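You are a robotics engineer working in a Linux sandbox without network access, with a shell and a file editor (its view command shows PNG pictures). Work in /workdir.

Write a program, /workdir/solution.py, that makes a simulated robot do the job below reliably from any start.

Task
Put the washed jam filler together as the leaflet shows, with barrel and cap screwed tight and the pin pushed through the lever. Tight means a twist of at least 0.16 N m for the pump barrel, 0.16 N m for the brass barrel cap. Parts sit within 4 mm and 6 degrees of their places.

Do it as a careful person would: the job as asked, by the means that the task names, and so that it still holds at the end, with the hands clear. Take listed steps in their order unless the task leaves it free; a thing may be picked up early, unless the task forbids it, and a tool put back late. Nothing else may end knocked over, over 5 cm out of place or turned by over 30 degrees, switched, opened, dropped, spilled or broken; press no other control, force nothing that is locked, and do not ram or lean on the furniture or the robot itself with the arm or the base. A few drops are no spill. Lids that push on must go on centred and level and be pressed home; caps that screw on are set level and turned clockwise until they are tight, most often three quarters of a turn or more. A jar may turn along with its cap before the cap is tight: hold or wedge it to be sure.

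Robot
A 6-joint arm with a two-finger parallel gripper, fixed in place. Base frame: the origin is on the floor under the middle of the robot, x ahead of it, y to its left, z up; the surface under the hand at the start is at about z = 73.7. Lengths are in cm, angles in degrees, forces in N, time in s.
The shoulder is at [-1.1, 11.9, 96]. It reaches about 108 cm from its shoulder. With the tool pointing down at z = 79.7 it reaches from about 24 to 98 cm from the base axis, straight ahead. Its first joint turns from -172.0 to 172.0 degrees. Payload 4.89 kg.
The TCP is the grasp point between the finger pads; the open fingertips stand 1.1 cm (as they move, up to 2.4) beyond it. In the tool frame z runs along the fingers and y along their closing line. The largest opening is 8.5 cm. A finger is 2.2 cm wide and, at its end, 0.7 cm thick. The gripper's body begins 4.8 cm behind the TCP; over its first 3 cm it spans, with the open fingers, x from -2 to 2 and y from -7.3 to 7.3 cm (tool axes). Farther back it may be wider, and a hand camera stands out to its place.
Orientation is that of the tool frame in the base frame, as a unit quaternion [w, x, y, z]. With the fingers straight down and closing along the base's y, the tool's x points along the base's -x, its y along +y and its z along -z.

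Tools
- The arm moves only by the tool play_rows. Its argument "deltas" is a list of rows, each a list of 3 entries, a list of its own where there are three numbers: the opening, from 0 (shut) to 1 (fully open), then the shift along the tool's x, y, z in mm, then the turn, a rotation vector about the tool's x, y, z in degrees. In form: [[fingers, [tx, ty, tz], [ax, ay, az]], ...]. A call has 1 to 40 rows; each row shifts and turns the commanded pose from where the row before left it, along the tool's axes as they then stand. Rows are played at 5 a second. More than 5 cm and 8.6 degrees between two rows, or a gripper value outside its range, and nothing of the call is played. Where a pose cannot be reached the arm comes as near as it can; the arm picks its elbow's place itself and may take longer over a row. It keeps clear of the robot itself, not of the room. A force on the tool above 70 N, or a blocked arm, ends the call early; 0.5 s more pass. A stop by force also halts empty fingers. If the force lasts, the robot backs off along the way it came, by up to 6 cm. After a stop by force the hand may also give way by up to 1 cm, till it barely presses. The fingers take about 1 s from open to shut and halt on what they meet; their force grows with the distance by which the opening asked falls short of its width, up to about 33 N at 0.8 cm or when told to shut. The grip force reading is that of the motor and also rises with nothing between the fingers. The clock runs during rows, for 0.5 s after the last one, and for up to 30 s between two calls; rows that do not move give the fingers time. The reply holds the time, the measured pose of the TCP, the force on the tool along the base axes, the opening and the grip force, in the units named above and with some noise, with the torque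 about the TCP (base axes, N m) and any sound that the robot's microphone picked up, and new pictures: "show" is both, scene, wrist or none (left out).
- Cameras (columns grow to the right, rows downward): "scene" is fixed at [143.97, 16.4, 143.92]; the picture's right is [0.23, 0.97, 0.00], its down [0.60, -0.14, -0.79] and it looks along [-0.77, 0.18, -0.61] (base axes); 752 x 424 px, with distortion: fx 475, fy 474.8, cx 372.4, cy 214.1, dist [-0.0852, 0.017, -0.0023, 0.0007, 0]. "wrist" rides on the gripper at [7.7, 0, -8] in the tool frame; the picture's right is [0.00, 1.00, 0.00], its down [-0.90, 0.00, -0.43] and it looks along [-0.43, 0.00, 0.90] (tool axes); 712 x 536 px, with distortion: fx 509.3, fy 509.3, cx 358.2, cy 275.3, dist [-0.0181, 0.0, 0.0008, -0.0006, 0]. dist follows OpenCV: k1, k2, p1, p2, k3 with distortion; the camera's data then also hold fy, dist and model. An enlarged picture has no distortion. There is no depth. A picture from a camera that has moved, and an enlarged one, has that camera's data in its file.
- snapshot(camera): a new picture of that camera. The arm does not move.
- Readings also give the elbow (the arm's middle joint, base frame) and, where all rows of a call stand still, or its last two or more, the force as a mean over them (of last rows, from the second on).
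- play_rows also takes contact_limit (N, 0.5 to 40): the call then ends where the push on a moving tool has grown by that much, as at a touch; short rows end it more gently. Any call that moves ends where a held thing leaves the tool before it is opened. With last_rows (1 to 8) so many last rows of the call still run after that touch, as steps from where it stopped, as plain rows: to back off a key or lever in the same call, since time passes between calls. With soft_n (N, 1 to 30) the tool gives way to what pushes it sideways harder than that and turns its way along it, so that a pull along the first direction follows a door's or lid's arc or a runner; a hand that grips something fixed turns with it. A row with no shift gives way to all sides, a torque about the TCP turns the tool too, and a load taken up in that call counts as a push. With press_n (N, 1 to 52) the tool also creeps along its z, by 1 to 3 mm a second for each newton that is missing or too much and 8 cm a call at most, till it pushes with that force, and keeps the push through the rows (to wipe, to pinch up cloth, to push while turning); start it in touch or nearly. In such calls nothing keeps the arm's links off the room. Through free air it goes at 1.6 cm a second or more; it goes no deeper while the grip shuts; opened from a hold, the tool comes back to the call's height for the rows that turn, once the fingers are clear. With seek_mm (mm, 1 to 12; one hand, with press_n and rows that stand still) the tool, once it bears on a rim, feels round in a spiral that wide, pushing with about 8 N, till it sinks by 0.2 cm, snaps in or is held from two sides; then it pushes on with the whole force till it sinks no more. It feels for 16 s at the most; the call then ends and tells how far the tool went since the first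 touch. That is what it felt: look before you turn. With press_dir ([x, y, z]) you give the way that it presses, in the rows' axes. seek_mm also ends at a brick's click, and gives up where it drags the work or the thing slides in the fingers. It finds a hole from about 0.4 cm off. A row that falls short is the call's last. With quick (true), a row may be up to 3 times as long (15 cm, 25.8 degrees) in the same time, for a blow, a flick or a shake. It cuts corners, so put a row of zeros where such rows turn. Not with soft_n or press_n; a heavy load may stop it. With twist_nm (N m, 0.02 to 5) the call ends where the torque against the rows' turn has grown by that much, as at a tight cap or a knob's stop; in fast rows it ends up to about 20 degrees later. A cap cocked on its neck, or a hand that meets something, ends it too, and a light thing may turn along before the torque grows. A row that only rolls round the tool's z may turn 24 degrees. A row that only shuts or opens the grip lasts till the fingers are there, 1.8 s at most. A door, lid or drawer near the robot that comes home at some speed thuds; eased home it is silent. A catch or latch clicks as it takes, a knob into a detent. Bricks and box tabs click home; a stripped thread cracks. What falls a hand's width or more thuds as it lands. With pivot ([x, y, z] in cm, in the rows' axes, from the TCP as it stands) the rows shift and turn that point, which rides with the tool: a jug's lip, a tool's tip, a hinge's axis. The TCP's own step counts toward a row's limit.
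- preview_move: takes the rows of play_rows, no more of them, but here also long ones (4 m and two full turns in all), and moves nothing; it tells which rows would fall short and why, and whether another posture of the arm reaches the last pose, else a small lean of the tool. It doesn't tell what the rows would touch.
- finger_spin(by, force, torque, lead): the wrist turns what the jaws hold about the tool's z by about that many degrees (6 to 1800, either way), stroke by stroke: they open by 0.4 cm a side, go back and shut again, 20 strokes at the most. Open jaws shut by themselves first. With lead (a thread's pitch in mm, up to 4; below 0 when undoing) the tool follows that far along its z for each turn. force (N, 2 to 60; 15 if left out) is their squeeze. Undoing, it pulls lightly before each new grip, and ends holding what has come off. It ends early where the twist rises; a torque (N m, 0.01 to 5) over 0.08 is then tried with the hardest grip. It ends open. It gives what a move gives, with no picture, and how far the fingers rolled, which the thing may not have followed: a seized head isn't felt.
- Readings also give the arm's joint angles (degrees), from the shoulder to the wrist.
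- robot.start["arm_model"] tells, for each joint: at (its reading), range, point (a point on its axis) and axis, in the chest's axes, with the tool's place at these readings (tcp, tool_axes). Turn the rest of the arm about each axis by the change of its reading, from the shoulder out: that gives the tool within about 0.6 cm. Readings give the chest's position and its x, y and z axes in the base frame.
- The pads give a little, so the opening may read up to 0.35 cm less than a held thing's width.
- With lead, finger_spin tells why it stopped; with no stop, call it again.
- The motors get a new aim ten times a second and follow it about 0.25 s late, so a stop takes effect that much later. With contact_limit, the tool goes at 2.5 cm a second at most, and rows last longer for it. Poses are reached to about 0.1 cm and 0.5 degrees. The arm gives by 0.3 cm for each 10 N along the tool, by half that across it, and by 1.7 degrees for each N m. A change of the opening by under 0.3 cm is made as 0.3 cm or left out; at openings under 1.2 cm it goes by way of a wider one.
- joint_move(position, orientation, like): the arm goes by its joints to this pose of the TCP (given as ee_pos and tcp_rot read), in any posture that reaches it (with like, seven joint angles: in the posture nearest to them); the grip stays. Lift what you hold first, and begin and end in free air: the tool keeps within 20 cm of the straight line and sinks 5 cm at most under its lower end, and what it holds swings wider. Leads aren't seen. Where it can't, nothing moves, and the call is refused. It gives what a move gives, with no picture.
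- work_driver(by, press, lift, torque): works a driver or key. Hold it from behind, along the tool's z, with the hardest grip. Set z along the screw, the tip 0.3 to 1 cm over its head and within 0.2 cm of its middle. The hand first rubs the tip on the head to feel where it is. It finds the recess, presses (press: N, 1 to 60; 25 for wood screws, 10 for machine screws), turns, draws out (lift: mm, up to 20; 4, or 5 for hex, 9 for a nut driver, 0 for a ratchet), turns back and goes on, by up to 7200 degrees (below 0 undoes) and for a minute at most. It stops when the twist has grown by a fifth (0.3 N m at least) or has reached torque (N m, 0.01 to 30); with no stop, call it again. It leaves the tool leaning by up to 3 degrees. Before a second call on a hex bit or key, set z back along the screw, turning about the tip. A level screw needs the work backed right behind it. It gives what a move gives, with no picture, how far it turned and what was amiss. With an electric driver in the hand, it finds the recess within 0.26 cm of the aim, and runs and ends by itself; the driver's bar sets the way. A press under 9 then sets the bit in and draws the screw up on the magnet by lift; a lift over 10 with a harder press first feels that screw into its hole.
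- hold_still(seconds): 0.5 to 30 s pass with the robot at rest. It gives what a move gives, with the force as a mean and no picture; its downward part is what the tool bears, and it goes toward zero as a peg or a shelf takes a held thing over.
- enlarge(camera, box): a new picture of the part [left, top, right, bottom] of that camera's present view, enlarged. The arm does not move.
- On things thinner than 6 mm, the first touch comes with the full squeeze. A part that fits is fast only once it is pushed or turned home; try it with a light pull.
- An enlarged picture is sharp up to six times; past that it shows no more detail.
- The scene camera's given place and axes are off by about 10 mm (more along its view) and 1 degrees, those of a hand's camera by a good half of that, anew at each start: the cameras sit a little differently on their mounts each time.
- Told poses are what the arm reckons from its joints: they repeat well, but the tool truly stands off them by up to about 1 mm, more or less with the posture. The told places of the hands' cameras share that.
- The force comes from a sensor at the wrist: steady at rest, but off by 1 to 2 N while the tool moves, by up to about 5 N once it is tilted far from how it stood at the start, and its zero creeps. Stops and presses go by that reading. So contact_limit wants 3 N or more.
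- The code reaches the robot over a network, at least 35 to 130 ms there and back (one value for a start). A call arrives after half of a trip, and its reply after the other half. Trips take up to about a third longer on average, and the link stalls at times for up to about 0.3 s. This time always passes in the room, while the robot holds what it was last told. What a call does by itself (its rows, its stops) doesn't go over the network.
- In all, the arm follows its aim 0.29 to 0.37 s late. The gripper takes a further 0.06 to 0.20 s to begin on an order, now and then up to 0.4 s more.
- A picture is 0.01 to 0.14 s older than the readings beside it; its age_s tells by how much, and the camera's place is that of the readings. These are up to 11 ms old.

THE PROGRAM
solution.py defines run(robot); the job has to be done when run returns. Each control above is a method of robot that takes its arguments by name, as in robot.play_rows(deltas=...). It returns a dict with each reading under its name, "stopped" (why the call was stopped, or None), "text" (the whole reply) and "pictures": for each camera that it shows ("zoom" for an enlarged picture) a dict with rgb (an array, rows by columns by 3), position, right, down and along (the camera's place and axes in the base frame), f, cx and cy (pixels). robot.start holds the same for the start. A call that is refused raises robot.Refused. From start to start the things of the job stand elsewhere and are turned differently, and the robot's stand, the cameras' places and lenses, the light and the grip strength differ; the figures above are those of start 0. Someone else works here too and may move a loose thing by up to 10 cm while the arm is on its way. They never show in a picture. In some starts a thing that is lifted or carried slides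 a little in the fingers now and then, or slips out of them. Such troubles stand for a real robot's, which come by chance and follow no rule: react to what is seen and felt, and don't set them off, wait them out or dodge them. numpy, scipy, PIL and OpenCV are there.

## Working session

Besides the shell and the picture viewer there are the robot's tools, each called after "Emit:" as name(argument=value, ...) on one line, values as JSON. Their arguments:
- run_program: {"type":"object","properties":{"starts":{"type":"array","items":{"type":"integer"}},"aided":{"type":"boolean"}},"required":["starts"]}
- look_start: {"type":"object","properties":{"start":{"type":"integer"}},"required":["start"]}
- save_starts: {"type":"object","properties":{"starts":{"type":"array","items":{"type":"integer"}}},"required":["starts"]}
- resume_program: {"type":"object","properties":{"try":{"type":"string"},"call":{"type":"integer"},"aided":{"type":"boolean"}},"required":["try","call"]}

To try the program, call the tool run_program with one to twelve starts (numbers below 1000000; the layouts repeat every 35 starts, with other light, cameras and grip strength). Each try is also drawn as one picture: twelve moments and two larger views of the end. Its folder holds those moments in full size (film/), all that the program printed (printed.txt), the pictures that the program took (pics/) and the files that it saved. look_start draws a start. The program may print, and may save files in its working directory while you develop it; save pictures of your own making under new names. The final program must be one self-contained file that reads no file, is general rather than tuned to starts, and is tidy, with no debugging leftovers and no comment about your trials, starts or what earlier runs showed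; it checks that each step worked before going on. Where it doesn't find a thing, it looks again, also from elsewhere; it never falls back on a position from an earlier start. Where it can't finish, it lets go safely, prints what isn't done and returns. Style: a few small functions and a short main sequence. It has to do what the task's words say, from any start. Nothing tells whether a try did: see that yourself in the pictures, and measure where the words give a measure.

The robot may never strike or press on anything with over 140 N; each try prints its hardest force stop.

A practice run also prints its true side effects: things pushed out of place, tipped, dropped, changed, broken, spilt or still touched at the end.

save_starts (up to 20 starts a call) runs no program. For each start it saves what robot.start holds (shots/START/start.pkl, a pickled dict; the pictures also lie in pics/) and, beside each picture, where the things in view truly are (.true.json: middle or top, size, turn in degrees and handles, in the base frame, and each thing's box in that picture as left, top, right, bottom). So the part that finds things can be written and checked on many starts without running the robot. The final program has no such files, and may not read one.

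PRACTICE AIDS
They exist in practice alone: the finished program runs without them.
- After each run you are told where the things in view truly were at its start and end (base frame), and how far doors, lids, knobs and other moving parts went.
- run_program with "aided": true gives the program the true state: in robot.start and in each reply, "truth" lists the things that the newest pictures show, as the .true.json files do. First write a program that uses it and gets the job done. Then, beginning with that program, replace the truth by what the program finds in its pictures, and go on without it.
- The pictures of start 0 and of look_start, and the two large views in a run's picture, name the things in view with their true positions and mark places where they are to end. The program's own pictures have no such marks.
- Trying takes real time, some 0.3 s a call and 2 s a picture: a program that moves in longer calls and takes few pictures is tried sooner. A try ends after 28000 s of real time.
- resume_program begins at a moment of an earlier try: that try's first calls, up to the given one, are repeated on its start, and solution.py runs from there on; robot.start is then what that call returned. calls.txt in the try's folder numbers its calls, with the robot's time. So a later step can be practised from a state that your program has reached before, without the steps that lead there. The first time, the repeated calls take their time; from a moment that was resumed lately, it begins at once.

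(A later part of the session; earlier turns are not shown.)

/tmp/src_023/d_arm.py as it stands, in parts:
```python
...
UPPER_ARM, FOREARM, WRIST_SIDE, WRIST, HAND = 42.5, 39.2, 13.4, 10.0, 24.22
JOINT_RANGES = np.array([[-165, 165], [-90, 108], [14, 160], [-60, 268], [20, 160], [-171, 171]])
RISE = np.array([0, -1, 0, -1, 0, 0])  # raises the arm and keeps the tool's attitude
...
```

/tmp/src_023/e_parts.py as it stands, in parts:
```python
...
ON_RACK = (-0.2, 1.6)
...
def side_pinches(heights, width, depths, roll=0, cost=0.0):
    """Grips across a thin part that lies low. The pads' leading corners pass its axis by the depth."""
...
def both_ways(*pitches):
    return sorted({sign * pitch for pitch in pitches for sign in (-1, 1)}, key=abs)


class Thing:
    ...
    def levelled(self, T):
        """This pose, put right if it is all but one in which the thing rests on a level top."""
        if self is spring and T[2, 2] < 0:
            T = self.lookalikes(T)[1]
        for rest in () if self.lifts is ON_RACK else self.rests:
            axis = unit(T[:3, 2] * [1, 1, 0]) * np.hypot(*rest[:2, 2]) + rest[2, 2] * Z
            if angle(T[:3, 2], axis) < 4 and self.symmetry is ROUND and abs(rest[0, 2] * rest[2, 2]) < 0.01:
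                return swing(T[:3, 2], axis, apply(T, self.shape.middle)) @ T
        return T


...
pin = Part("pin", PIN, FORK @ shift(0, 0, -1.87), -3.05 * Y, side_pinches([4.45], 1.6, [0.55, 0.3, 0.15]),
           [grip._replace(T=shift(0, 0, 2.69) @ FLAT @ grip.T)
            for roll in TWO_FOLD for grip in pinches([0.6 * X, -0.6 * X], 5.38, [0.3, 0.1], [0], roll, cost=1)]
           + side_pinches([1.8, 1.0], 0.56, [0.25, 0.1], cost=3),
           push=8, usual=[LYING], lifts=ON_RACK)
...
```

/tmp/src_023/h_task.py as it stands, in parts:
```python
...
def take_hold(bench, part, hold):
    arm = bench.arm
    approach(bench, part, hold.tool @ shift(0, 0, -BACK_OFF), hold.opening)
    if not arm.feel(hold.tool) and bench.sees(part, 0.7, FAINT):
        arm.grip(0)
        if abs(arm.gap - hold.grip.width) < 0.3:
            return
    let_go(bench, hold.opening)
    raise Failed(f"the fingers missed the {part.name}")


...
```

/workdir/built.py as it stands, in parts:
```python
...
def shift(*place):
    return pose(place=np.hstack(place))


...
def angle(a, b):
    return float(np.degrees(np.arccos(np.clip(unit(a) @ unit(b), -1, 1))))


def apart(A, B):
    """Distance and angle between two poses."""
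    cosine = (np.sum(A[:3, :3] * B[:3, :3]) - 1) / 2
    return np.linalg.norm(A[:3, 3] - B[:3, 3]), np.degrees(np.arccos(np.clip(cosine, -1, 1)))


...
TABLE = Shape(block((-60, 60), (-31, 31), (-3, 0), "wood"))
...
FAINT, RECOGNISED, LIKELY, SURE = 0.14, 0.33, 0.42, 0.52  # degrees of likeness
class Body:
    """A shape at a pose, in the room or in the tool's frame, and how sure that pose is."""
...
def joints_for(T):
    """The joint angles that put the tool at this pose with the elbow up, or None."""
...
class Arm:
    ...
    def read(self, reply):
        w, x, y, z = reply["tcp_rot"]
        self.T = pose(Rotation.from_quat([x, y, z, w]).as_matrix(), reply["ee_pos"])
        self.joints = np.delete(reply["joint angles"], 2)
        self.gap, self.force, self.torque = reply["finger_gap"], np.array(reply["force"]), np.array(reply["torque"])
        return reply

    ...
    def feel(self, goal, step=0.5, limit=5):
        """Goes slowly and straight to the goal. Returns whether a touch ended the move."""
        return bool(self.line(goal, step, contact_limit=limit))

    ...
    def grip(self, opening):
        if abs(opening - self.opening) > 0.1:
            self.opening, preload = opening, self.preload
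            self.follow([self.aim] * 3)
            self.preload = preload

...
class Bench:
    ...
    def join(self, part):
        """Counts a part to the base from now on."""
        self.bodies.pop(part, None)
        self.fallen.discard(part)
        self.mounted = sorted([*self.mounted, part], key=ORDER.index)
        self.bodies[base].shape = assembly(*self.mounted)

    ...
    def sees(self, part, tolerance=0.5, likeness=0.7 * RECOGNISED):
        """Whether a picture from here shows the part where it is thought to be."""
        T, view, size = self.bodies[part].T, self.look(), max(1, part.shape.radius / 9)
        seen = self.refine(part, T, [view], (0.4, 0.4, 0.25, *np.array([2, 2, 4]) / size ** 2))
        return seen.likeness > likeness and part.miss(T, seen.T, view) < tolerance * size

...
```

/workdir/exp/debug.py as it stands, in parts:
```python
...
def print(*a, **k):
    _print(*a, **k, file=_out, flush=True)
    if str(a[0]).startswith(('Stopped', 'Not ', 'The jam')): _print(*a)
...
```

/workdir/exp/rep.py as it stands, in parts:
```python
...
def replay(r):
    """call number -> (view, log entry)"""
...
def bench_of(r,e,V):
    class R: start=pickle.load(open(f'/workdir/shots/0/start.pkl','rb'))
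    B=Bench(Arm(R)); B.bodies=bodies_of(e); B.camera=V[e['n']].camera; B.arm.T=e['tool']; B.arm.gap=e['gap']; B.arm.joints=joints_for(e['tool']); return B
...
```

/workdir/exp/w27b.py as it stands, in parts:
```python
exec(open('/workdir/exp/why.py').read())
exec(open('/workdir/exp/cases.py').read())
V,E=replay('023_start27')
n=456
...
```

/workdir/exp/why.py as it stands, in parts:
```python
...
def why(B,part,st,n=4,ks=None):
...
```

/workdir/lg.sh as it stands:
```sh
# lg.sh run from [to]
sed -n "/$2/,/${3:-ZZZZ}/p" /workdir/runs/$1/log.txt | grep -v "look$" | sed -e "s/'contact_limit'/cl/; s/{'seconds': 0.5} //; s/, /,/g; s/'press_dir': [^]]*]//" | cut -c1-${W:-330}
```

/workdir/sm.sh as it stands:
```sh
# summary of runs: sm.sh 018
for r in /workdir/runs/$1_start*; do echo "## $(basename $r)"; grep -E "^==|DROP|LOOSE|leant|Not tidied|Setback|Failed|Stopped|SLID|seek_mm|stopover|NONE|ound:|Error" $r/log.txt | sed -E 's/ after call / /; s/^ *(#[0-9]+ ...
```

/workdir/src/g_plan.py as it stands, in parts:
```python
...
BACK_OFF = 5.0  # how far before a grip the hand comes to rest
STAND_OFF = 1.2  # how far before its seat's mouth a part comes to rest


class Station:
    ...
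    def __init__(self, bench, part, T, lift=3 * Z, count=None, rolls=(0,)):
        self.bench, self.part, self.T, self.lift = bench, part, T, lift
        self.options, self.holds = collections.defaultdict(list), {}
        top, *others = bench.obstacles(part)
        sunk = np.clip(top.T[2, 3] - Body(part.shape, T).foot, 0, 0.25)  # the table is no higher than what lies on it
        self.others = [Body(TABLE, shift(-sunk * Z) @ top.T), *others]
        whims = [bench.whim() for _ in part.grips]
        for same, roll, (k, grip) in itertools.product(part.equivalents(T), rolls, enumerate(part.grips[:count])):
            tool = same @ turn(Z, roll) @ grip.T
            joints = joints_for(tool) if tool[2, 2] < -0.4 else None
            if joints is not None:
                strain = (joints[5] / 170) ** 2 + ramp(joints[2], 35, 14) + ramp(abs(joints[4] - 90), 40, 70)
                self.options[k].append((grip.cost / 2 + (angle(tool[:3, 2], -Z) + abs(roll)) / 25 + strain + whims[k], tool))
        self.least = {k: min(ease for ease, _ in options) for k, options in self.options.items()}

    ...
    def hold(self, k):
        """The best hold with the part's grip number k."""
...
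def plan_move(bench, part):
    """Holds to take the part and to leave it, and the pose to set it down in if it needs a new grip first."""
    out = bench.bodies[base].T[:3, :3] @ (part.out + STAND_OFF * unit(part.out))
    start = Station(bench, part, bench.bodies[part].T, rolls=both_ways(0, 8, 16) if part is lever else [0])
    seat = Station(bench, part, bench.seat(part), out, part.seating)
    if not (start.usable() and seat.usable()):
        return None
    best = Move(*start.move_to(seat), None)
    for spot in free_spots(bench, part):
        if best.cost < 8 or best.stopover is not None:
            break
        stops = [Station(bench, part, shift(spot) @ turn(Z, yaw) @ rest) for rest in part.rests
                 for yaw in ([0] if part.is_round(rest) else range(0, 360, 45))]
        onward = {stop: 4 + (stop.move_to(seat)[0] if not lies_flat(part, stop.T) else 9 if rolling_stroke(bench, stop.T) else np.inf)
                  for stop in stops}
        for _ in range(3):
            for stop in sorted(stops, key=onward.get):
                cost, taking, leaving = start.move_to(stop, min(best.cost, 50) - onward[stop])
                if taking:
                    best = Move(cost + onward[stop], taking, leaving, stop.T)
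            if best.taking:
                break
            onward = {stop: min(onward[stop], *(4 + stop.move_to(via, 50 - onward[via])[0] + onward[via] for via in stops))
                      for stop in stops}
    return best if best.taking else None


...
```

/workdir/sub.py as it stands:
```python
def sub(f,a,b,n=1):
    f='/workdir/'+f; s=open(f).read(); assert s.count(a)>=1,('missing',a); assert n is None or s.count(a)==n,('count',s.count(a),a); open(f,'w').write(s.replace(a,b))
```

```bash
cd /workdir && sh p1.sh > /tmp/p1_before.txt; python3 - <<'EOF'
from sub import sub
sub('src/g_plan.py','''Body(TABLE, shift(-sunk * Z) @ top.T)''','''Body(TABLE, shift(-(sunk + BRUSH) * Z) @ top.T)''')
sub('src/g_plan.py','''STAND_OFF = 1.2  # how far before its seat's mouth a part comes to rest
''','''STAND_OFF = 1.2  # how far before its seat's mouth a part comes to rest
BRUSH = 0.12  # how much nearer the fingertips may come to the table than to other things
''')
sub('src/g_plan.py','''rolls=both_ways(0, 8, 16) if part is lever else [0])''','''rolls={lever: both_ways(0, 8, 16), pin: [0, 5]}.get(part, [0]))''')
sub('src/e_parts.py','''side_pinches([1.8, 1.0], 0.56, [0.25, 0.1], cost=3)''','''side_pinches([1.8, 1.0], 0.56, [0.21], cost=3)''')
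sub('src/h_task.py','''    if not arm.feel(hold.tool) and bench.sees(part, 0.7, FAINT):
''','''    arm.feel(hold.tool)
    if apart(arm.T, hold.tool)[0] < 0.3 and bench.sees(part, 0.7, FAINT):
''')
EOF
cat > exp/w27.py <<'EOF'
exec(open('/workdir/exp/why.py').read())
exec(open('/workdir/exp/cases.py').read())
V,E=replay('023_start27')
def d(m): return m and (round(m.cost,1),round(m.taking.cost,1),m.taking.grip.width,[k for k,g in enumerate(pin.grips) if g is m.taking.grip],round(m.taking.grip.cost,2),round(angle(m.taking.tool[:3,2],-Z)),round(90-angle(m.taking.tool[:3,1],Z)),joints_for(m.taking.tool))
for n in (456,460,470,480,490,500,519):
    B=bench_of('023_start27',E[n],V)
    for p in E[n]['mounted']: B.join(globals()[p])
    t=time.time(); print(n,B.bodies[pin].middle,d(plan_move(B,pin)),round(time.time()-t))
EOF
python3 exp/w27.py; sh p1.sh > /tmp/p1_after.txt; cat /tmp/p1_before.txt /tmp/p1_after.txt
```

```text
456 [70.49 80.65 73.92] (np.float64(16.4), np.float64(6.5), 0.56, [75], 3.0, 47, 20, array([ 34.05,  88.16,  15.24, 129.17,  49.56,  98.63])) 11
460 [70.49 80.67 73.96] (np.float64(16.6), np.float64(6.7), 0.56, [75], 3.0, 47, 20, array([ 33.91,  88.72,  14.2 , 128.44,  48.84,  98.18])) 10
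470 [70.5  80.68 73.9 ] (np.float64(17.3), np.float64(7.2), 0.56, [93], 3.4, 48, 20, array([ 33.23,  88.1 ,  15.93, 129.14,  47.76,  97.47])) 10
480 [70.51 80.68 73.89] (np.float64(16.8), np.float64(6.7), 0.56, [93], 3.4, 47, 20, array([ 33.36,  87.94,  15.92, 128.84,  48.41,  97.35])) 10
490 [70.54 80.73 73.84] None 2
500 [70.44 80.6  73.99] (np.float64(16.4), np.float64(6.5), 0.56, [75], 3.0, 47, 20, array([ 34.11,  87.17,  17.39, 130.91,  49.87,  99.54])) 11
519 [70.97 81.01 73.96] (np.float64(16.6), np.float64(6.5), 0.56, [93], 3.4, 47, 20, array([ 33.83,  87.7 ,  16.47, 131.42,  50.62, 100.99])) 10

 0: 
 1: cap 1s c2.1 t24 c1.8 t24 STOP  | 
 2: 
 3: nozzle 2s c3.3 t10 c1.0 t0   | pin 4s c3.7 t40 c0.8 t0 STOP  | 
 4: 
 5: lever 2s c2.1 t8 c0.9 t0  LEAF[ 6. -9.] c3.9 | pin 5s c2.3 t30 c1.0 t0 STOP  | 
 6: 
 7: 
 8: pin 8s c3.3 t30 c2.1 t28 STOP LEAF[10. -6.] c5.2 | 
 9: 
 10: 
 11: pin 7s c2.1 t17 c1.5 t14 STOP  | 
 12: lever 1s c1.7 t28 c1.5 t28 STOP flatFalse  | pin 16s c5.1 t24 c2.4 t14 STOP  | 
 13: 
 14: nozzle 4s c2.6 t17 c1.7 t14   | lever 1s c3.8 t21 c1.3 t14  LEAF[ 8. -3.] c4.1 | pin 2s c5.3 t40 c1.8 t28   | 
 15: 
 16: nozzle 3s c3.7 t20 c1.2 t0   | 
 17: pin 3s c2.9 t30 c1.8 t28   | 
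 18: lever 1s c0.7 t0 c0.2 t0 STOP flatTrue  | 
 19: nozzle 4s c1.4 t14 c2.7 t14   | lever 1s c3.5 t29 c2.1 t28   | pin 8s c2.5 t10 c1.2 t0  LEAF[16. -9.] c4.2 | 
 0: 
 1: cap 1s c2.0 t24 c1.7 t24 STOP  | 
 2: 
 3: pin 4s c3.6 t40 c0.7 t0 STOP  | 
 4: 
 5: lever 2s c2.3 t8 c0.5 t0  LEAF[ 8. -9.] c3.9 | pin 2s c3.3 t15 c1.2 t0   | 
 6: 
 7: 
 8: pin 7s c3.0 t30 c1.9 t28 STOP LEAF[10. -6.] c5.2 | 
 9: 
 10: 
 11: pin 3s c5.1 t20 c1.2 t0   | 
 12: lever 1s c1.6 t28 c1.4 t28 STOP flatFalse  | pin 4s c6.1 t31 c1.8 t28   | 
 13: 
 14: nozzle 4s c2.6 t17 c1.8 t14   | lever 1s c3.4 t21 c1.3 t14  LEAF[ 8. -3.] c4.1 | pin 2s c4.0 t37 c1.8 t28   | 
 15: 
 16: nozzle 3s c3.4 t20 c1.2 t0   | 
 17: pin 3s c2.7 t30 c1.7 t28   | 
 18: lever 1s c0.7 t0 c0.1 t0 STOP flatTrue  | 
 19: lever 1s c3.1 t29 c2.1 t28   | pin 12s c2.3 t10 c1.0 t0  LEAF[18. -6.] c5.6 | 
```

```bash
cd /workdir && python3 - <<'EOF'
from sub import sub
sub('src/e_parts.py','''for rest in () if self.lifts is ON_RACK else self.rests:''','''for rest in () if self is nozzle else self.rests:''')
sub('src/e_parts.py','''if angle(T[:3, 2], axis) < 4 and''','''if angle(T[:3, 2], axis) < 5 and''')
sub('src/d_arm.py','[14, 160]','[11, 160]')
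EOF
sed -i 's/    t=time.time(); print(n/    B.bodies[pin].T=pin.levelled(B.bodies[pin].T); t=time.time(); print(n/' exp/w27.py; python3 exp/w27.py; ./build.sh exp/debug.py; W=220 ./lg.sh 023_start27 "== lever" "== pin"
```

```text
456 [70.49 80.65 73.92] (np.float64(16.3), np.float64(6.2), 0.56, [93], 3.4, 46, 20, array([ 33.77,  86.85,  17.34, 129.22,  50.42,  97.7 ])) 12
460 [70.49 80.67 73.96] (np.float64(16.3), np.float64(6.2), 0.56, [93], 3.4, 46, 20, array([ 33.74,  87.3 ,  16.24, 128.19,  50.2 ,  97.09])) 12
470 [70.5  80.68 73.9 ] (np.float64(16.3), np.float64(6.4), 0.56, [75], 3.0, 46, 20, array([ 34.22,  89.  ,  12.78, 126.59,  50.3 ,  97.35])) 12
480 [70.51 80.68 73.89] (np.float64(16.4), np.float64(6.5), 0.56, [75], 3.0, 46, 20, array([ 34.22,  88.97,  12.87, 126.71,  50.33,  97.43])) 13
490 [70.54 80.73 73.84] (np.float64(17.6), np.float64(7.6), 0.56, [75], 3.0, 48, 25, array([ 34.11,  86.93,  19.02, 134.  ,  49.74,  94.64])) 13
500 [70.44 80.6  73.99] (np.float64(16.2), np.float64(6.1), 0.56, [93], 3.4, 46, 20, array([ 33.84,  85.93,  19.32, 130.84,  50.74,  98.59])) 13
519 [70.97 81.01 73.96] (np.float64(16.4), np.float64(6.3), 0.56, [93], 3.4, 46, 20, array([ 34.03,  87.59,  16.16, 130.65,  51.54, 100.66])) 12
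1940 solution.py
== lever after call 370
  #371 t864 play10  p[51.49,59.22,90.17] F[0.0,0.3,-0.6] M[-0.07,0.01,0.0] g8.53/0.1 
  #373 t868 play15  p[60.32,59.3,90.26] F[-0.6,0.4,-0.4] M[-0.09,-0.04,-0.02] g8.53/0.1 
 fit lever 0.84 [55.93 63.01 74.21] z[-0.01 -1.    0.01] [372,374]   [0.45] 1s
 plan 2.6s cost 2.1 open 3.0 tilt 27 q[ 34.  50.  87. 153.  68. -52.] cost 1.9 open 3.0 tilt 28 q[ 74.  50.  55. 114. 117.  73.] [-2.03  0.    9.7 ] 
  #375 t874 play3  p[60.34,59.28,90.27] F[-0.57,0.48,-0.4] M[-0.11,-0.04,-0.01] g2.92/0.1 
  #376 t877 play9  p[55.89,58.48,80.78] F[-1.1,1.9,-0.4] M[-0.23,-0.11,-0.09] g2.92/0.1 
 fit lever 0.88 [55.98 63.16 74.05] z[-0.01 -1.   -0.  ] [377] True 
  #378 t880 play12 {cl: 5} p[55.93,60.8,76.3] F[-1.3,1.1,-0.3] M[-0.13,-0.13,-0.12] g2.92/0.1 
 fit lever 0.83 [55.99 63.02 74.21] z[-0.01 -1.    0.  ] [379] True 
  #380 t882 play3  p[55.94,60.79,76.31] F[-1.3,1.06,-0.28] M[-0.17,-0.14,-0.11] g1.01/41.8 
  #381 t884 play8 {cl: 15} p[55.9,60.81,79.28] F[-1.2,1.3,-1.9] M[-0.16,-0.13,-0.12] g1.01/41.6 
   held 0.94 [-0.01 -0.09 -0.05] [-0.1  0.   0. ] loose 0.79 [-0.02 -0.12 -0.1 ] [-0.  -0.   0.2] 0.4s
  #383 t892 play29  p[26.46,80.77,95.86] F[1.1,-0.6,-0.7] M[0.08,0.18,0.11] g1.01/41.9 
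   held 0.98 [0.04 0.05 0.01] [-0.   0.2  0. ] loose 0.82 [0.05 0.05 0.01] [-0.1  0.3  0. ] 0.4s
   base 0.83 moved [-0.04 -0.03 -0.01]
  #385 t894 play3 {cl: 5} p[26.33,80.76,95.03] F[1.2,-0.4,-0.6] M[0.08,0.18,0.09] g1.01/41.5 
  #386 t896 play16 {cl: 5} p[26.36,80.74,94.28] F[1.5,-0.2,-1.3] M[0.04,0.17,0.1] g1.01/41.8 stopped in row 7: the force on the tool changed by as much as was asked; the commanded pose now lies on the row's line,as far a
  #387 t898 play8 {'press_n': 8,} p[26.33,80.74,93.48] F[0.35,-0.25,3.14] M[0.04,-0.2,0.14] g1.01/41.7 
  #388 t899 play8 {cl: 5} p[26.36,80.76,93.46] F[1.1,-0.3,-1.3] M[0.02,0.13,0.09] g1.01/41.5 stopped in row 4: the force on the tool changed by as much as was asked; the commanded pose now lies on the row's line,as far a
  #389 t903 play8 {'press_n': 8,,'seek_mm': 3} p[26.34,80.79,92.02] F[1.23,-0.55,3.92] M[0.09,0.18,0.12] g1.01/42.2 the tool went since the first touch: [-0.08,0.07,-1.15] stopped in row 8: it sank and bears again,or is 
  #390 t904 play2 {cl: 5} p[26.39,80.79,92.51] F[1.5,-0.5,-1.5] M[0.06,0.13,0.11] g1.01/41.7 
  #391 t906 play3  p[26.38,80.78,92.51] F[1.5,-0.58,-0.46] M[0.02,0.06,0.09] g2.92/0.5 
  #392 t908 play8  p[23.55,80.94,96.6] F[1.8,-0.5,0.1] M[0.08,0.16,0.11] g2.92/0.1 
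  #393 t910 play6  p[17.71,76.63,109.35] F[0.2,0.5,-0.4] M[-0.1,0.01,0.0] g2.92/0.0 
  #394 t912 play3  p[17.72,76.63,109.35] F[0.19,0.31,-0.26] M[-0.05,0.05,0.01] g8.53/0.0 
  #396 t916 play15  p[35.92,70.07,109.18] F[-0.5,0.9,-0.8] M[-0.16,-0.06,-0.02] g8.53/0.0 
  #398 t919 play8  p[25.63,58.96,101.82] F[-1.1,1.3,-0.5] M[-0.13,-0.08,-0.11] g8.53/0.0 
 review [395,397,399] base 0.76/0.06 pan 0.62/0.15 nozzle 0.59/0.18 lever 0.24/0.46 LOOSE lever
  #400 t923 play7  p[25.7,75.64,106.33] F[-0.2,0.3,-0.2] M[-0.05,-0.04,-0.02] g8.53/0.3 
  #402 t926 play15  p[34.2,78.79,106.32] F[-0.2,0.6,-0.4] M[-0.11,-0.02,-0.02] g8.53/0.1 
 fit lever 0.44 [-25.3   70.94  75.97] z[ 0.18 -0.98  0.1 ] [401,403]   [0.29,0.29] 1s
  #404 t932 play17  p[-20.87,67.12,91.93] F[0.0,0.7,-0.6] M[-0.14,0.02,0.01] g8.53/0.1 
  #406 t936 play15  p[-29.82,67.28,91.95] F[0.3,0.1,-0.3] M[-0.04,0.02,0.01] g8.53/0.1 
  #408 t940 play15  p[-28.18,76.0,91.93] F[0.5,-0.8,-0.1] M[0.11,0.06,0.03] g8.53/0.0 
 fit lever 0.59 [-10.14  58.52  73.88] z[ 1.   -0.02  0.02] [405,407,409]   [0.31,0.02] 2s
  #410 t946 play15  p[16.65,76.42,117.34] F[0.0,0.2,-0.1] M[-0.04,-0.01,0.0] g8.53/0.2 
  #412 t950 play15  p[34.99,69.79,117.29] F[-0.3,0.5,-0.5] M[-0.11,-0.05,-0.02] g8.53/0.0 
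  #414 t953 play11  p[17.41,61.21,109.83] F[-0.5,0.8,0.0] M[-0.13,-0.04,-0.08] g8.53/0.0 
 fit lever 0.44 [89.3  95.44 74.55] z[ 0.15  0.99 -0.07] [411,413,415]   [np.float64(0.2),np.float64(0.14)] 2s
  #416 t957 play10  p[17.9,81.01,109.25] F[0.0,0.1,0.0] M[-0.03,0.02,0.02] g8.53/0.1 
  #418 t961 play15  p[32.94,68.65,109.3] F[-0.2,0.7,-0.4] M[-0.14,0.01,0.0] g8.53/0.1 
  #420 t964 play8  p[19.23,61.5,101.92] F[-0.4,1.1,-0.4] M[-0.13,-0.04,-0.08] g8.53/0.0 
 fit lever 0.83 [27.7  80.04 90.08] z[-0.98 -0.07 -0.19] [417,419,421] sifted  [np.float64(0.32),np.float64(0.28)] 20s
  #422 t986 play7  p[24.84,75.02,105.94] F[-0.5,0.5,-0.8] M[-0.07,-0.08,0.0] g8.53/0.1 
  #424 t990 play15  p[33.19,78.06,106.0] F[-0.8,0.6,-0.6] M[-0.11,-0.1,-0.01] g8.53/0.0 
 fit lever 0.77 [27.75 80.12 89.98] z[-0.98 -0.08 -0.17] [423,425]   [np.float64(0.25),np.float64(0.14)] 2s
 plan 0.4s cost 1.3 open 3.0 tilt 13 q[ 61.  46.  61. 115.  79.  55.] cost 0.8 open 3.0 tilt 14 q[60. 58. 35. 86. 78. 61.] [-1.99  0.    5.7 ] 
  #426 t995 play3  p[33.22,78.02,106.0] F[-0.78,0.47,-0.42] M[-0.07,-0.16,-0.03] g2.92/0.0 
  #427 t1000 play22  p[29.57,78.81,97.08] F[-0.7,0.7,-0.4] M[-0.1,-0.09,-0.04] g2.92/0.0 
 fit lever 0.74 [27.81 79.96 90.13] z[-0.98 -0.07 -0.19] [428] True 
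  #429 t1003 play12 {cl: 5} p[29.21,79.71,92.17] F[-0.3,0.7,-0.1] M[-0.14,-0.02,-0.02] g2.92/0.0 
 fit lever 0.75 [27.8  79.99 90.07] z[-0.98 -0.09 -0.16] [430] True 
  #431 t1005 play3  p[29.22,79.65,92.14] F[-0.51,-0.89,-0.15] M[-0.22,0.0,-0.15] g1.01/42.3 
  #432 t1008 play8 {cl: 15} p[29.27,79.63,95.15] F[-0.8,0.9,-2.0] M[-0.14,-0.09,-0.04] g1.01/41.7 
   held 0.98 [-0.05 -0.21 -0.07] [-0.2  0.4 -0.2] loose 0.83 [-0.02 -0.22 -0.33] [-0.2 -2.6 -0. ] 0.3s
  #434 t1011 play10  p[30.28,80.8,95.66] F[0.0,0.6,-2.3] M[-0.14,0.02,-0.01] g1.01/41.7 
   held 0.94 [ 0.01 -0.02 -0.  ] [-0.2  0.   0.1] loose 0.80 [-0.01  0.03  0.57] [-0.2  6.8 -0.5] 0.3s
   base 0.84 moved [ 0.03 -0.03  0.01]
  #436 t1013 play3 {cl: 5} p[30.42,80.83,94.94] F[-1.0,0.7,-1.6] M[-0.12,-0.13,-0.01] g1.01/42.0 
  #437 t1015 play16 {cl: 5} p[30.41,80.84,94.0] F[-0.7,0.9,-2.2] M[-0.16,-0.08,-0.02] g1.01/41.8 stopped in row 9: the force on the tool changed by as much as was asked; the commanded pose now lies on the row's line,as f
  #438 t1017 play8 {'press_n': 8,} p[30.41,80.81,93.42] F[0.15,1.31,3.89] M[-0.1,-0.41,0.05] g1.01/41.6 
  #439 t1018 play8 {cl: 5} p[30.46,80.81,93.39] F[-0.4,0.7,-2.0] M[-0.12,-0.04,-0.01] g1.01/41.8 stopped in row 4: the force on the tool changed by as much as was asked; the commanded pose now lies on the row's line,as f
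  #440 t1037 play8 {'press_n': 8,,'seek_mm': 3} p[29.97,80.88,92.05] F[-0.86,0.63,5.14] M[-0.13,0.18,0.01] g1.01/41.9 the tool went since the first touch: [-0.43,0.09,-0.22]
  #441 t1038 play2 {cl: 5} p[29.99,80.88,92.06] F[-1.8,-1.6,-0.1] M[-0.11,0.0,-0.11] g1.01/41.5 
  #442 t1039 play3  p[30.0,80.88,92.07] F[-0.64,0.39,-0.97] M[-0.11,-0.03,-0.03] g2.92/0.1 
  #443 t1042 play8  p[31.22,80.95,96.85] F[-0.9,0.4,-1.3] M[-0.09,-0.04,-0.02] g2.92/0.1 
  #444 t1044 play6  p[17.6,76.68,109.31] F[-0.1,-0.1,-0.5] M[0.0,-0.01,0.01] g2.92/0.1 
  #445 t1046 play3  p[17.63,76.69,109.3] F[0.01,0.04,-0.37] M[-0.07,0.07,0.01] g8.53/0.1 
  #447 t1050 play15  p[35.95,70.04,109.44] F[-0.2,0.7,-0.5] M[-0.13,-0.01,-0.01] g8.53/0.1 
  #449 t1052 play8  p[25.68,58.89,101.79] F[-1.2,1.5,-0.4] M[-0.16,-0.11,-0.14] g8.53/0.1 
 review [446,448,450] base 0.79/0.10 pan 0.62/0.14 nozzle 0.62/0.20 lever 0.83/0.35
== pin after call 450
```

Emit:
run_program(starts=[97,62,46,117])

```text
start 97: the program ran to its end; ended at 2255 s after 1040 calls; force stops 0; side effects: none; picture: runs/025_start97/film.png
truly, at the start (base frame, cm): jam filler base middle [30.6, 81.1, 84.0], turned 179.0 degrees; black drip pan middle [-4.5, 66.1, 75.8], turned 135.0 degrees; filling nozzle middle [49.7, 79.4, 76.6], turned -115.0 degrees; red valve middle [16.0, 64.2, 76.5], turned -114.0 degrees; pump spring middle [27.9, 58.4, 76.7], turned 109.0 degrees; white piston middle [7.2, 76.7, 77.7], turned 33.0 degrees; pump lever middle [56.0, 63.1, 75.9], turned -91.0 degrees; pivot pin middle [70.4, 80.7, 75.7], turned -153.0 degrees; jam hopper middle [46.3, 64.7, 81.4], turned 173.0 degrees; orange hopper lid middle [67.7, 67.7, 76.5], turned -83.0 degrees; pump barrel middle [6.0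, 67.7, 77.3], turned -48.0 degrees; brass barrel cap middle [-9.4, 76.7, 75.7], turned 82.0 degrees
truly, at the end (base frame, cm): jam filler base middle [30.6, 81.1, 84.0], turned 179.0 degrees; black drip pan middle [28.7, 90.8, 77.0], turned -1.0 degrees; filling nozzle middle [28.7, 89.2, 79.3], turned 178.0 degrees; white piston middle [28.6, 80.8, 88.5], turned 22.0 degrees; pump lever middle [28.8, 80.8, 92.1], turned 179.0 degrees; pivot pin middle [36.1, 81.7, 92.0], turned -1.0 degrees; jam hopper middle [28.4, 71.3, 86.9], turned -175.0 degrees; orange hopper lid middle [67.7, 67.7, 76.5], turned -83.0 degrees; pump barrel middle [28.6, 80.8, 84.4], turned 13.0 degrees; brass barrel cap middle [28.6, 80.8, 87.7], turned 55.0 degrees; jam filler leaflet middle [0.6, 49.4, 88.2], turned 178.0 degrees; green hopper stand middle [46.3, 64.7, 75.6], turned 173.0 degrees
Stopped: it takes too many moves.
Not fitted: lever, lid.

start 62: the program ran to its end; ended at 1136 s after 489 calls; force stops 0; side effects: none; picture: runs/025_start62/film.png
truly, at the start (base frame, cm): jam filler base middle [30.6, 81.1, 83.6], turned 179.0 degrees; black drip pan middle [-4.5, 66.1, 75.3], turned 135.0 degrees; filling nozzle middle [49.7, 79.4, 76.2], turned -115.0 degrees; red valve middle [16.0, 64.2, 76.0], turned -114.0 degrees; pump spring middle [27.9, 58.4, 76.2], turned 109.0 degrees; white piston middle [7.2, 76.7, 77.3], turned 33.0 degrees; pump lever middle [56.0, 63.1, 75.4], turned -91.0 degrees; pivot pin middle [70.4, 80.7, 75.2], turned -153.0 degrees; jam hopper middle [46.3, 64.7, 80.9], turned 173.0 degrees; orange hopper lid middle [67.7, 67.7, 76.1], turned -83.0 degrees; pump barrel middle [6.0, 67.7, 76.9], turned -48.0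 degrees; brass barrel cap middle [-9.4, 76.7, 75.3], turned 82.0 degrees
truly, at the end (base frame, cm): jam filler base middle [30.6, 81.1, 83.6], turned 179.0 degrees; black drip pan middle [28.8, 90.8, 76.5], turned -1.0 degrees; filling nozzle middle [28.8, 89.1, 78.8], turned 178.0 degrees; white piston middle [28.6, 80.8, 88.1], turned 24.0 degrees; pump lever middle [28.8, 80.7, 91.5], turned 179.0 degrees; pivot pin middle [36.1, 81.5, 91.5], turned 177.0 degrees; jam hopper middle [28.4, 71.2, 86.4], turned -176.0 degrees; orange hopper lid middle [28.4, 71.1, 93.4], turned -63.0 degrees; pump barrel middle [28.6, 80.8, 84.0], turned 6.0 degrees; brass barrel cap middle [28.6, 80.8, 87.3], turned 60.0 degrees; jam filler leaflet middle [0.6, 49.4, 87.7], turned 178.0 degrees
The jam filler is put together.

start 46: the program ran to its end; ended at 1657 s after 738 calls; force stops 0; side effects: none; picture: runs/025_start46/film.png
truly, at the start (base frame, cm): jam filler base middle [23.7, 65.2, 82.7], turned -178.0 degrees; black drip pan middle [8.3, 60.7, 74.4], turned 56.0 degrees; filling nozzle middle [35.2, 67.5, 74.7], turned 174.0 degrees; red valve middle [0.8, 73.2, 75.1], turned 78.0 degrees; pump spring middle [7.7, 74.1, 75.3], turned -176.0 degrees; white piston middle [-3.4, 61.4, 76.4], turned 107.0 degrees; pump lever middle [56.3, 63.9, 74.5], turned 5.0 degrees; pivot pin middle [48.9, 82.9, 74.3], turned -74.0 degrees; jam hopper middle [35.6, 37.0, 79.5], turned -67.0 degrees; orange hopper lid middle [61.7, 39.9, 75.2], turned 161.0 degrees; pump barrel middle [-12.8, 51.9, 76.0], turned 133.0 degrees; brass barrel cap middle [-15.4, 76.1, 74.4], turned 6.0 degrees
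truly, at the end (base frame, cm): jam filler base middle [23.7, 65.2, 82.7], turned -178.0 degrees; black drip pan middle [21.2, 75.0, 75.6], turned 2.0 degrees; filling nozzle middle [21.4, 73.2, 77.9], turned -1.0 degrees; white piston middle [21.7, 64.8, 87.2], turned 89.0 degrees; pump lever middle [21.9, 64.9, 90.6], turned -179.0 degrees; pivot pin middle [29.2, 66.0, 90.6], turned 179.0 degrees; jam hopper middle [22.1, 55.2, 85.5], turned -49.0 degrees; orange hopper lid middle [22.1, 55.3, 92.5], turned -156.0 degrees; pump barrel middle [21.7, 64.8, 83.1], turned -56.0 degrees; brass barrel cap middle [21.7, 64.8, 86.3], turned -16.0 degrees
The jam filler is put together.

start 117: the program ran to its end; ended at 1251 s after 557 calls; force stops 0; side effects: none; picture: runs/025_start117/film.png
truly, at the start (base frame, cm): jam filler base middle [34.7, 65.2, 83.4], turned 177.0 degrees; black drip pan middle [14.5, 58.2, 75.2], turned -1.0 degrees; filling nozzle middle [49.7, 75.2, 75.4], turned -10.0 degrees; red valve middle [9.8, 74.5, 75.9], turned -138.0 degrees; pump spring middle [5.7, 65.9, 76.1], turned -108.0 degrees; white piston middle [14.8, 85.0, 77.1], turned -19.0 degrees; pump lever middle [69.7, 78.1, 75.5], turned -156.0 degrees; pivot pin middle [55.4, 85.2, 75.1], turned 71.0 degrees; jam hopper middle [53.9, 41.8, 80.3], turned 84.0 degrees; orange hopper lid middle [77.7, 44.8, 75.9], turned 179.0 degrees; pump barrel middle [18.8, 72.7, 76.7], turned 156.0 degrees; brass barrel cap middle [7.5, 83.0, 75.1], turned -178.0 degrees; jam filler leaflet middle [7.8, 41.3, 87.5], turned 173.0 degrees; green hopper stand middle [54.8, 55.9, 75.0], turned 174.0 degrees
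truly, at the end (base frame, cm): jam filler base middle [34.7, 65.2, 83.4], turned 177.0 degrees; black drip pan middle [33.2, 75.1, 76.4], turned -3.0 degrees; filling nozzle middle [33.1, 73.4, 78.7], turned 178.0 degrees; white piston middle [32.6, 65.0, 87.9], turned -39.0 degrees; pump lever middle [32.9, 65.0, 91.3], turned 177.0 degrees; pivot pin middle [40.2, 65.5, 91.3], turned 179.0 degrees; jam hopper middle [32.0, 55.5, 86.3], turned 110.0 degrees; orange hopper lid middle [32.0, 55.5, 93.2], turned -145.0 degrees; pump barrel middle [32.7, 65.0, 83.8], turned -173.0 degrees; brass barrel cap middle [32.7, 65.0, 87.1], turned 165.0 degrees; jam filler leaflet middle [7.8, 41.2, 87.5], turned 174.0 degrees
The jam filler is put together.
```

```bash
cd /workdir && ./sm.sh 024; for r in 023_start20 023_start21 023_start26; do W=200 ./lg.sh $r "== lever" "== pin" | grep -v "^ fit" | tail -n +3 | grep -v "g8.53"; done
```

```text
## 024_start*

  #400 t980 play15  p[89.61,15.54,92.84] F[-0.1,-1.0,-1.2] M[0.15,-0.05,-0.02] g8.5/0.0 
 plan 0.4s cost 1.2 open 3.0 tilt 9 q[ -2.  65.  43. 116.  85.  55.] cost 0.9 open 3.0 tilt 0 q[ 16.  41.  64. 105.  90.  54.] [-2.04  0.    6.2 ] 
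  #402 t984 play3  p[89.61,15.53,92.84] F[-0.03,-0.79,-1.26] M[0.13,-0.03,-0.01] g2.97/0.1 
  #403 t986 play6  p[94.72,11.91,83.94] F[0.2,-0.4,-1.2] M[0.06,0.04,0.0] g2.97/0.1 
  #405 t990 play12 {cl: 5} p[95.47,12.42,78.95] F[0.2,-0.3,-1.3] M[0.03,0.01,0.0] g2.97/0.0 
  #407 t992 play3  p[95.46,12.42,78.99] F[0.12,-0.56,-0.8] M[0.0,-0.02,0.01] g1.01/23.7 
  #408 t994 play8 {cl: 15} p[95.48,12.45,81.89] F[-0.2,-0.4,-2.6] M[0.07,-0.05,-0.03] g1.01/23.8 
   held 0.97 [ 0.   -0.01 -0.13] [ 0.1  0.8 -0.1] loose 0.83 [ 0.04 -0.01 -0.18] [ 0.1  1.2 -0.2] 0.4s
  #410 t1000 play21  p[75.37,33.44,96.81] F[0.1,-0.3,-1.9] M[0.05,0.01,-0.01] g1.01/23.3 
   held 0.96 [0.02 0.06 0.  ] [-0.  -0.  -0.2] loose 0.84 [0.08 0.03 0.6 ] [-0.1  7.   0.1] 0.4s
   base 0.79 moved [-0.   -0.03  0.02]
  #412 t1002 play3 {cl: 5} p[75.5,33.38,96.01] F[-0.1,-0.4,-1.5] M[0.05,-0.02,0.0] g1.01/24.0 
  #413 t1006 play15 {cl: 5} p[75.56,33.39,93.85] F[-0.1,0.3,-0.4] M[-0.03,-0.04,0.01] g1.01/23.8 stopped in row 14: the force on the tool changed by as much as was asked; the commanded pose now lies o
  #414 t1008 play8 {'press_n': 8,} p[75.59,33.41,93.79] F[-0.75,-0.32,6.27] M[0.12,0.13,0.02] g1.01/23.6 
  #415 t1009 play4 {cl: 5} p[75.57,33.41,93.79] F[0.3,0.0,0.4] M[0.07,0.01,-0.01] g1.01/23.9 stopped in row 4: the force on the tool changed by as much as was asked; the commanded pose now lies on the
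  #416 t1027 play8 {'press_n': 8,,'seek_mm': 3} p[75.37,33.6,93.31] F[-1.34,0.0,5.64] M[0.04,0.14,-0.48] g1.05/23.4 the tool went since the first touch: [-0.2,0.18,-0.49]
  #417 t1028 play2 {cl: 5} p[75.35,33.57,93.29] F[-0.6,-1.3,0.2] M[0.08,0.0,-0.11] g1.01/23.7 stopped in row 2: the force on the tool changed by as much as was asked; the commanded pose now lies on th
  #418 t1030 play3  p[75.35,33.57,93.29] F[-0.14,-0.38,-0.17] M[0.08,-0.01,-0.01] g2.97/0.0 
  #419 t1032 play8  p[75.39,33.56,98.24] F[0.0,-0.6,-0.9] M[0.1,-0.01,-0.01] g2.97/0.0 
  #420 t1034 play6  p[63.56,38.13,110.44] F[-0.3,-0.3,-1.3] M[0.04,-0.07,-0.02] g2.97/0.0 
  #421 t1037 play3  p[63.56,38.13,110.45] F[-0.03,-0.47,-0.99] M[0.12,-0.04,-0.01] g8.5/0.1 
  #423 t1041 play15  p[73.28,21.37,110.48] F[0.1,-0.2,-1.3] M[0.05,0.03,0.01] g8.5/0.0 
  #425 t1044 play10  p[54.29,26.14,102.97] F[0.5,-0.7,-2.1] M[0.13,-0.05,0.01] g8.5/0.0 
 review [422,424,426] base 0.77/0.04 pan 0.70/0.21 nozzle 0.65/0.21 lever 0.78/0.25
== pin after call 426
  #363 t861 play15  p[81.49,15.19,92.67] F[-0.9,-1.1,-0.2] M[0.15,-0.15,0.01] g8.52/0.1 
 plan 0.3s cost 0.5 open 3.0 tilt 0 q[  1.  59.  54. 112.  90.  45.] cost 1.0 open 3.0 tilt 0 q[ 18.  22.  95. 117.  90.  65.] [-2.04  0.    6.2 ] 
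  #365 t866 play3  p[81.5,15.19,92.67] F[-1.04,-0.91,-0.5] M[0.13,-0.15,0.01] g2.95/0.1 
  #366 t868 play8  p[88.09,14.27,83.72] F[-0.2,-0.8,0.0] M[0.08,-0.03,0.0] g2.95/0.0 
  #368 t871 play11 {cl: 5} p[88.21,14.36,78.73] F[-0.3,0.0,0.0] M[-0.03,-0.04,0.0] g2.95/0.1 
  #370 t873 play3  p[88.2,14.36,78.74] F[-0.42,-0.05,0.02] M[-0.07,-0.19,-0.02] g1.01/24.3 
  #371 t875 play8 {cl: 15} p[88.11,14.33,81.69] F[-0.2,-0.5,-1.4] M[0.04,-0.04,0.0] g1.01/24.0 
   held 0.93 [ 0.02  0.12 -0.11] [0.1 0.7 0.3] loose 0.84 [0.05 0.14 0.36] [0.2 6.2 0.2] 0.3s
  #373 t880 play17  p[59.69,31.58,96.74] F[-0.5,-0.5,-1.2] M[0.05,-0.1,0.03] g1.01/24.2 
   held 0.97 [-0.    0.04 -0.03] [ 0.   0.2 -0.6] loose 0.84 [0.03 0.   0.57] [ 0.   7.  -0.1] 0.3s
   base 0.77 moved [ 0.01 -0.    0.03]
  #375 t882 play3 {cl: 5} p[59.54,31.46,95.87] F[-0.4,-0.6,-0.8] M[0.06,-0.06,0.02] g1.01/23.8 
  #376 t885 play15 {cl: 5} p[59.63,31.39,93.65] F[-0.8,-0.7,-0.1] M[0.18,-0.08,0.02] g1.01/24.0 stopped in row 14: the force on the tool changed by as much as was asked; the commanded pose now lies on
  #377 t888 play8 {'press_n': 8,} p[59.61,31.43,93.64] F[-1.48,-1.09,5.98] M[0.06,-0.11,0.0] g1.01/24.3 
  #378 t889 play4 {cl: 5} p[59.61,31.44,93.64] F[-0.5,-0.5,-0.4] M[0.03,-0.18,0.04] g1.01/23.8 stopped in row 4: the force on the tool changed by as much as was asked; the commanded pose now lies on t
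  #379 t904 play8 {'press_n': 8,,'seek_mm': 3} p[59.56,31.61,93.2] F[-0.42,0.71,6.29] M[0.02,0.03,-0.09] g1.01/23.7 the tool went since the first touch: [-0.06,0.18,-0.41] stopped in row 8: it sank an
  #380 t905 play2 {cl: 5} p[59.57,31.63,93.39] F[-2.4,-1.4,-2.0] M[0.01,0.03,-0.18] g1.01/23.6 
  #381 t907 play3  p[59.59,31.63,93.41] F[-0.66,-0.49,-1.0] M[0.03,-0.04,0.0] g2.95/0.1 
  #382 t909 play8  p[59.56,31.63,98.41] F[-0.8,-1.0,-1.3] M[0.1,-0.14,-0.01] g2.95/0.1 
  #383 t911 play6  p[47.79,36.27,110.26] F[-0.5,-0.3,-0.2] M[0.04,-0.06,-0.01] g2.95/0.1 
  #384 t914 play3  p[47.77,36.28,110.26] F[-0.49,-0.2,-0.34] M[0.03,-0.09,-0.01] g8.52/0.1 
  #386 t917 play15  p[57.42,19.5,110.23] F[-0.3,-0.7,-0.7] M[0.1,-0.05,0.02] g8.52/0.0 
  #388 t921 play15  p[72.24,31.89,110.28] F[-1.0,-1.3,-0.1] M[0.17,-0.16,-0.01] g8.52/0.1 
 review [385,387,389] base 0.74/0.05 pan 0.65/0.13 nozzle 0.67/0.23 lever 0.81/0.09
== pin after call 389
  #404 t956 play15  p[34.74,65.37,92.22] F[-0.2,-0.9,0.7] M[0.14,-0.01,0.0] g8.48/0.0 
 plan 0.3s cost 0.5 open 3.0 tilt 1 q[ 53.  50.  72. 122.  90.  47.] cost 1.0 open 3.0 tilt 0 q[ 76.  27.  89. 116.  90.  73.] [-2.04  0.    6.2 ] 
  #406 t960 play3  p[34.71,65.39,92.2] F[-0.26,-0.91,0.74] M[0.15,0.01,0.01] g3.01/0.2 
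  #407 t962 play6  p[40.45,69.2,83.1] F[-0.3,-0.8,0.6] M[0.11,-0.04,0.0] g3.01/0.1 
  #409 t966 play12 {cl: 5} p[40.47,69.28,78.09] F[0.6,-0.2,1.3] M[0.04,0.08,0.0] g3.01/0.1 
  #411 t968 play3  p[40.46,69.28,78.1] F[0.32,-0.48,1.38] M[0.07,0.03,0.0] g1.01/41.4 
  #412 t970 play8 {cl: 15} p[40.45,69.28,81.13] F[0.1,-0.3,-0.6] M[0.04,0.02,-0.01] g1.01/41.1 
   held 0.93 [-0.02 -0.03 -0.12] [-0.1  0.7  0.3] loose 0.86 [-0.04  0.01  0.28] [-0.   4.4  0. ] 0.4s
  #414 t977 play26  p[9.1,65.71,96.11] F[-0.2,-0.3,0.3] M[0.07,-0.02,0.0] g1.01/41.3 
   held 1.00 [-0.01  0.07  0.04] [ 0.  -0.2 -0.4] loose 0.85 [-0.01  0.06  0.26] [-0.   1.9 -0.3] 0.4s
   base 0.82 moved [-0.02  0.03  0.01]
  #416 t979 play3 {cl: 5} p[9.04,65.53,95.27] F[-0.1,-0.7,-0.4] M[0.13,-0.02,0.0] g1.01/41.5 
  #417 t981 play15 {cl: 5} p[9.12,65.58,94.58] F[0.5,-0.3,1.6] M[0.11,-0.23,0.04] g1.01/42.1 stopped in row 7: the force on the tool changed by as much as was asked; the commanded pose now lies on the
  #418 t983 play8 {'press_n': 8,} p[9.09,65.56,94.5] F[0.01,-0.77,5.58] M[0.11,-0.51,0.03] g1.01/41.0 
  #419 t984 play12 {cl: 5} p[9.09,65.55,94.45] F[0.1,-0.6,1.1] M[0.11,-0.11,0.01] g1.01/41.8 stopped in row 4: the force on the tool changed by as much as was asked; the commanded pose now lies on the
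  #420 t990 play8 {'press_n': 8,,'seek_mm': 3} p[9.12,65.62,92.6] F[-0.59,-0.66,5.28] M[0.07,0.01,0.0] g1.01/41.6 the tool went since the first touch: [0.02,0.05,-1.82] stopped in row 8: it sank and b
  #421 t991 play2 {cl: 5} p[9.11,65.62,92.75] F[-0.5,-0.8,-0.5] M[0.12,-0.06,-0.01] g1.01/41.1 
  #422 t993 play3  p[9.11,65.62,92.76] F[-0.44,-0.79,0.31] M[0.12,-0.07,-0.01] g2.92/0.2 
  #423 t995 play8  p[9.09,65.66,97.77] F[-0.7,-0.4,1.1] M[0.06,-0.11,-0.02] g2.92/0.1 
  #424 t997 play6  p[-3.15,61.63,109.62] F[0.1,-0.1,1.3] M[0.03,0.04,-0.01] g2.92/0.0 
  #425 t1000 play3  p[-3.14,61.63,109.61] F[0.02,0.02,1.2] M[0.01,0.04,-0.02] g8.51/0.1 
  #427 t1004 play15  p[15.09,54.96,109.66] F[-0.5,-0.3,0.4] M[0.04,-0.08,-0.02] g8.51/0.0 
  #429 t1008 play15  p[18.41,74.05,109.56] F[-0.4,-0.5,1.1] M[0.09,-0.07,0.0] g8.51/0.0 
 review [426,428,430] base 0.75/0.06 pan 0.67/0.13 nozzle 0.75/0.25 lever 0.82/0.10
== pin after call 430grep: /workdir/runs/024_start*/log.txt: No such file or directory
```

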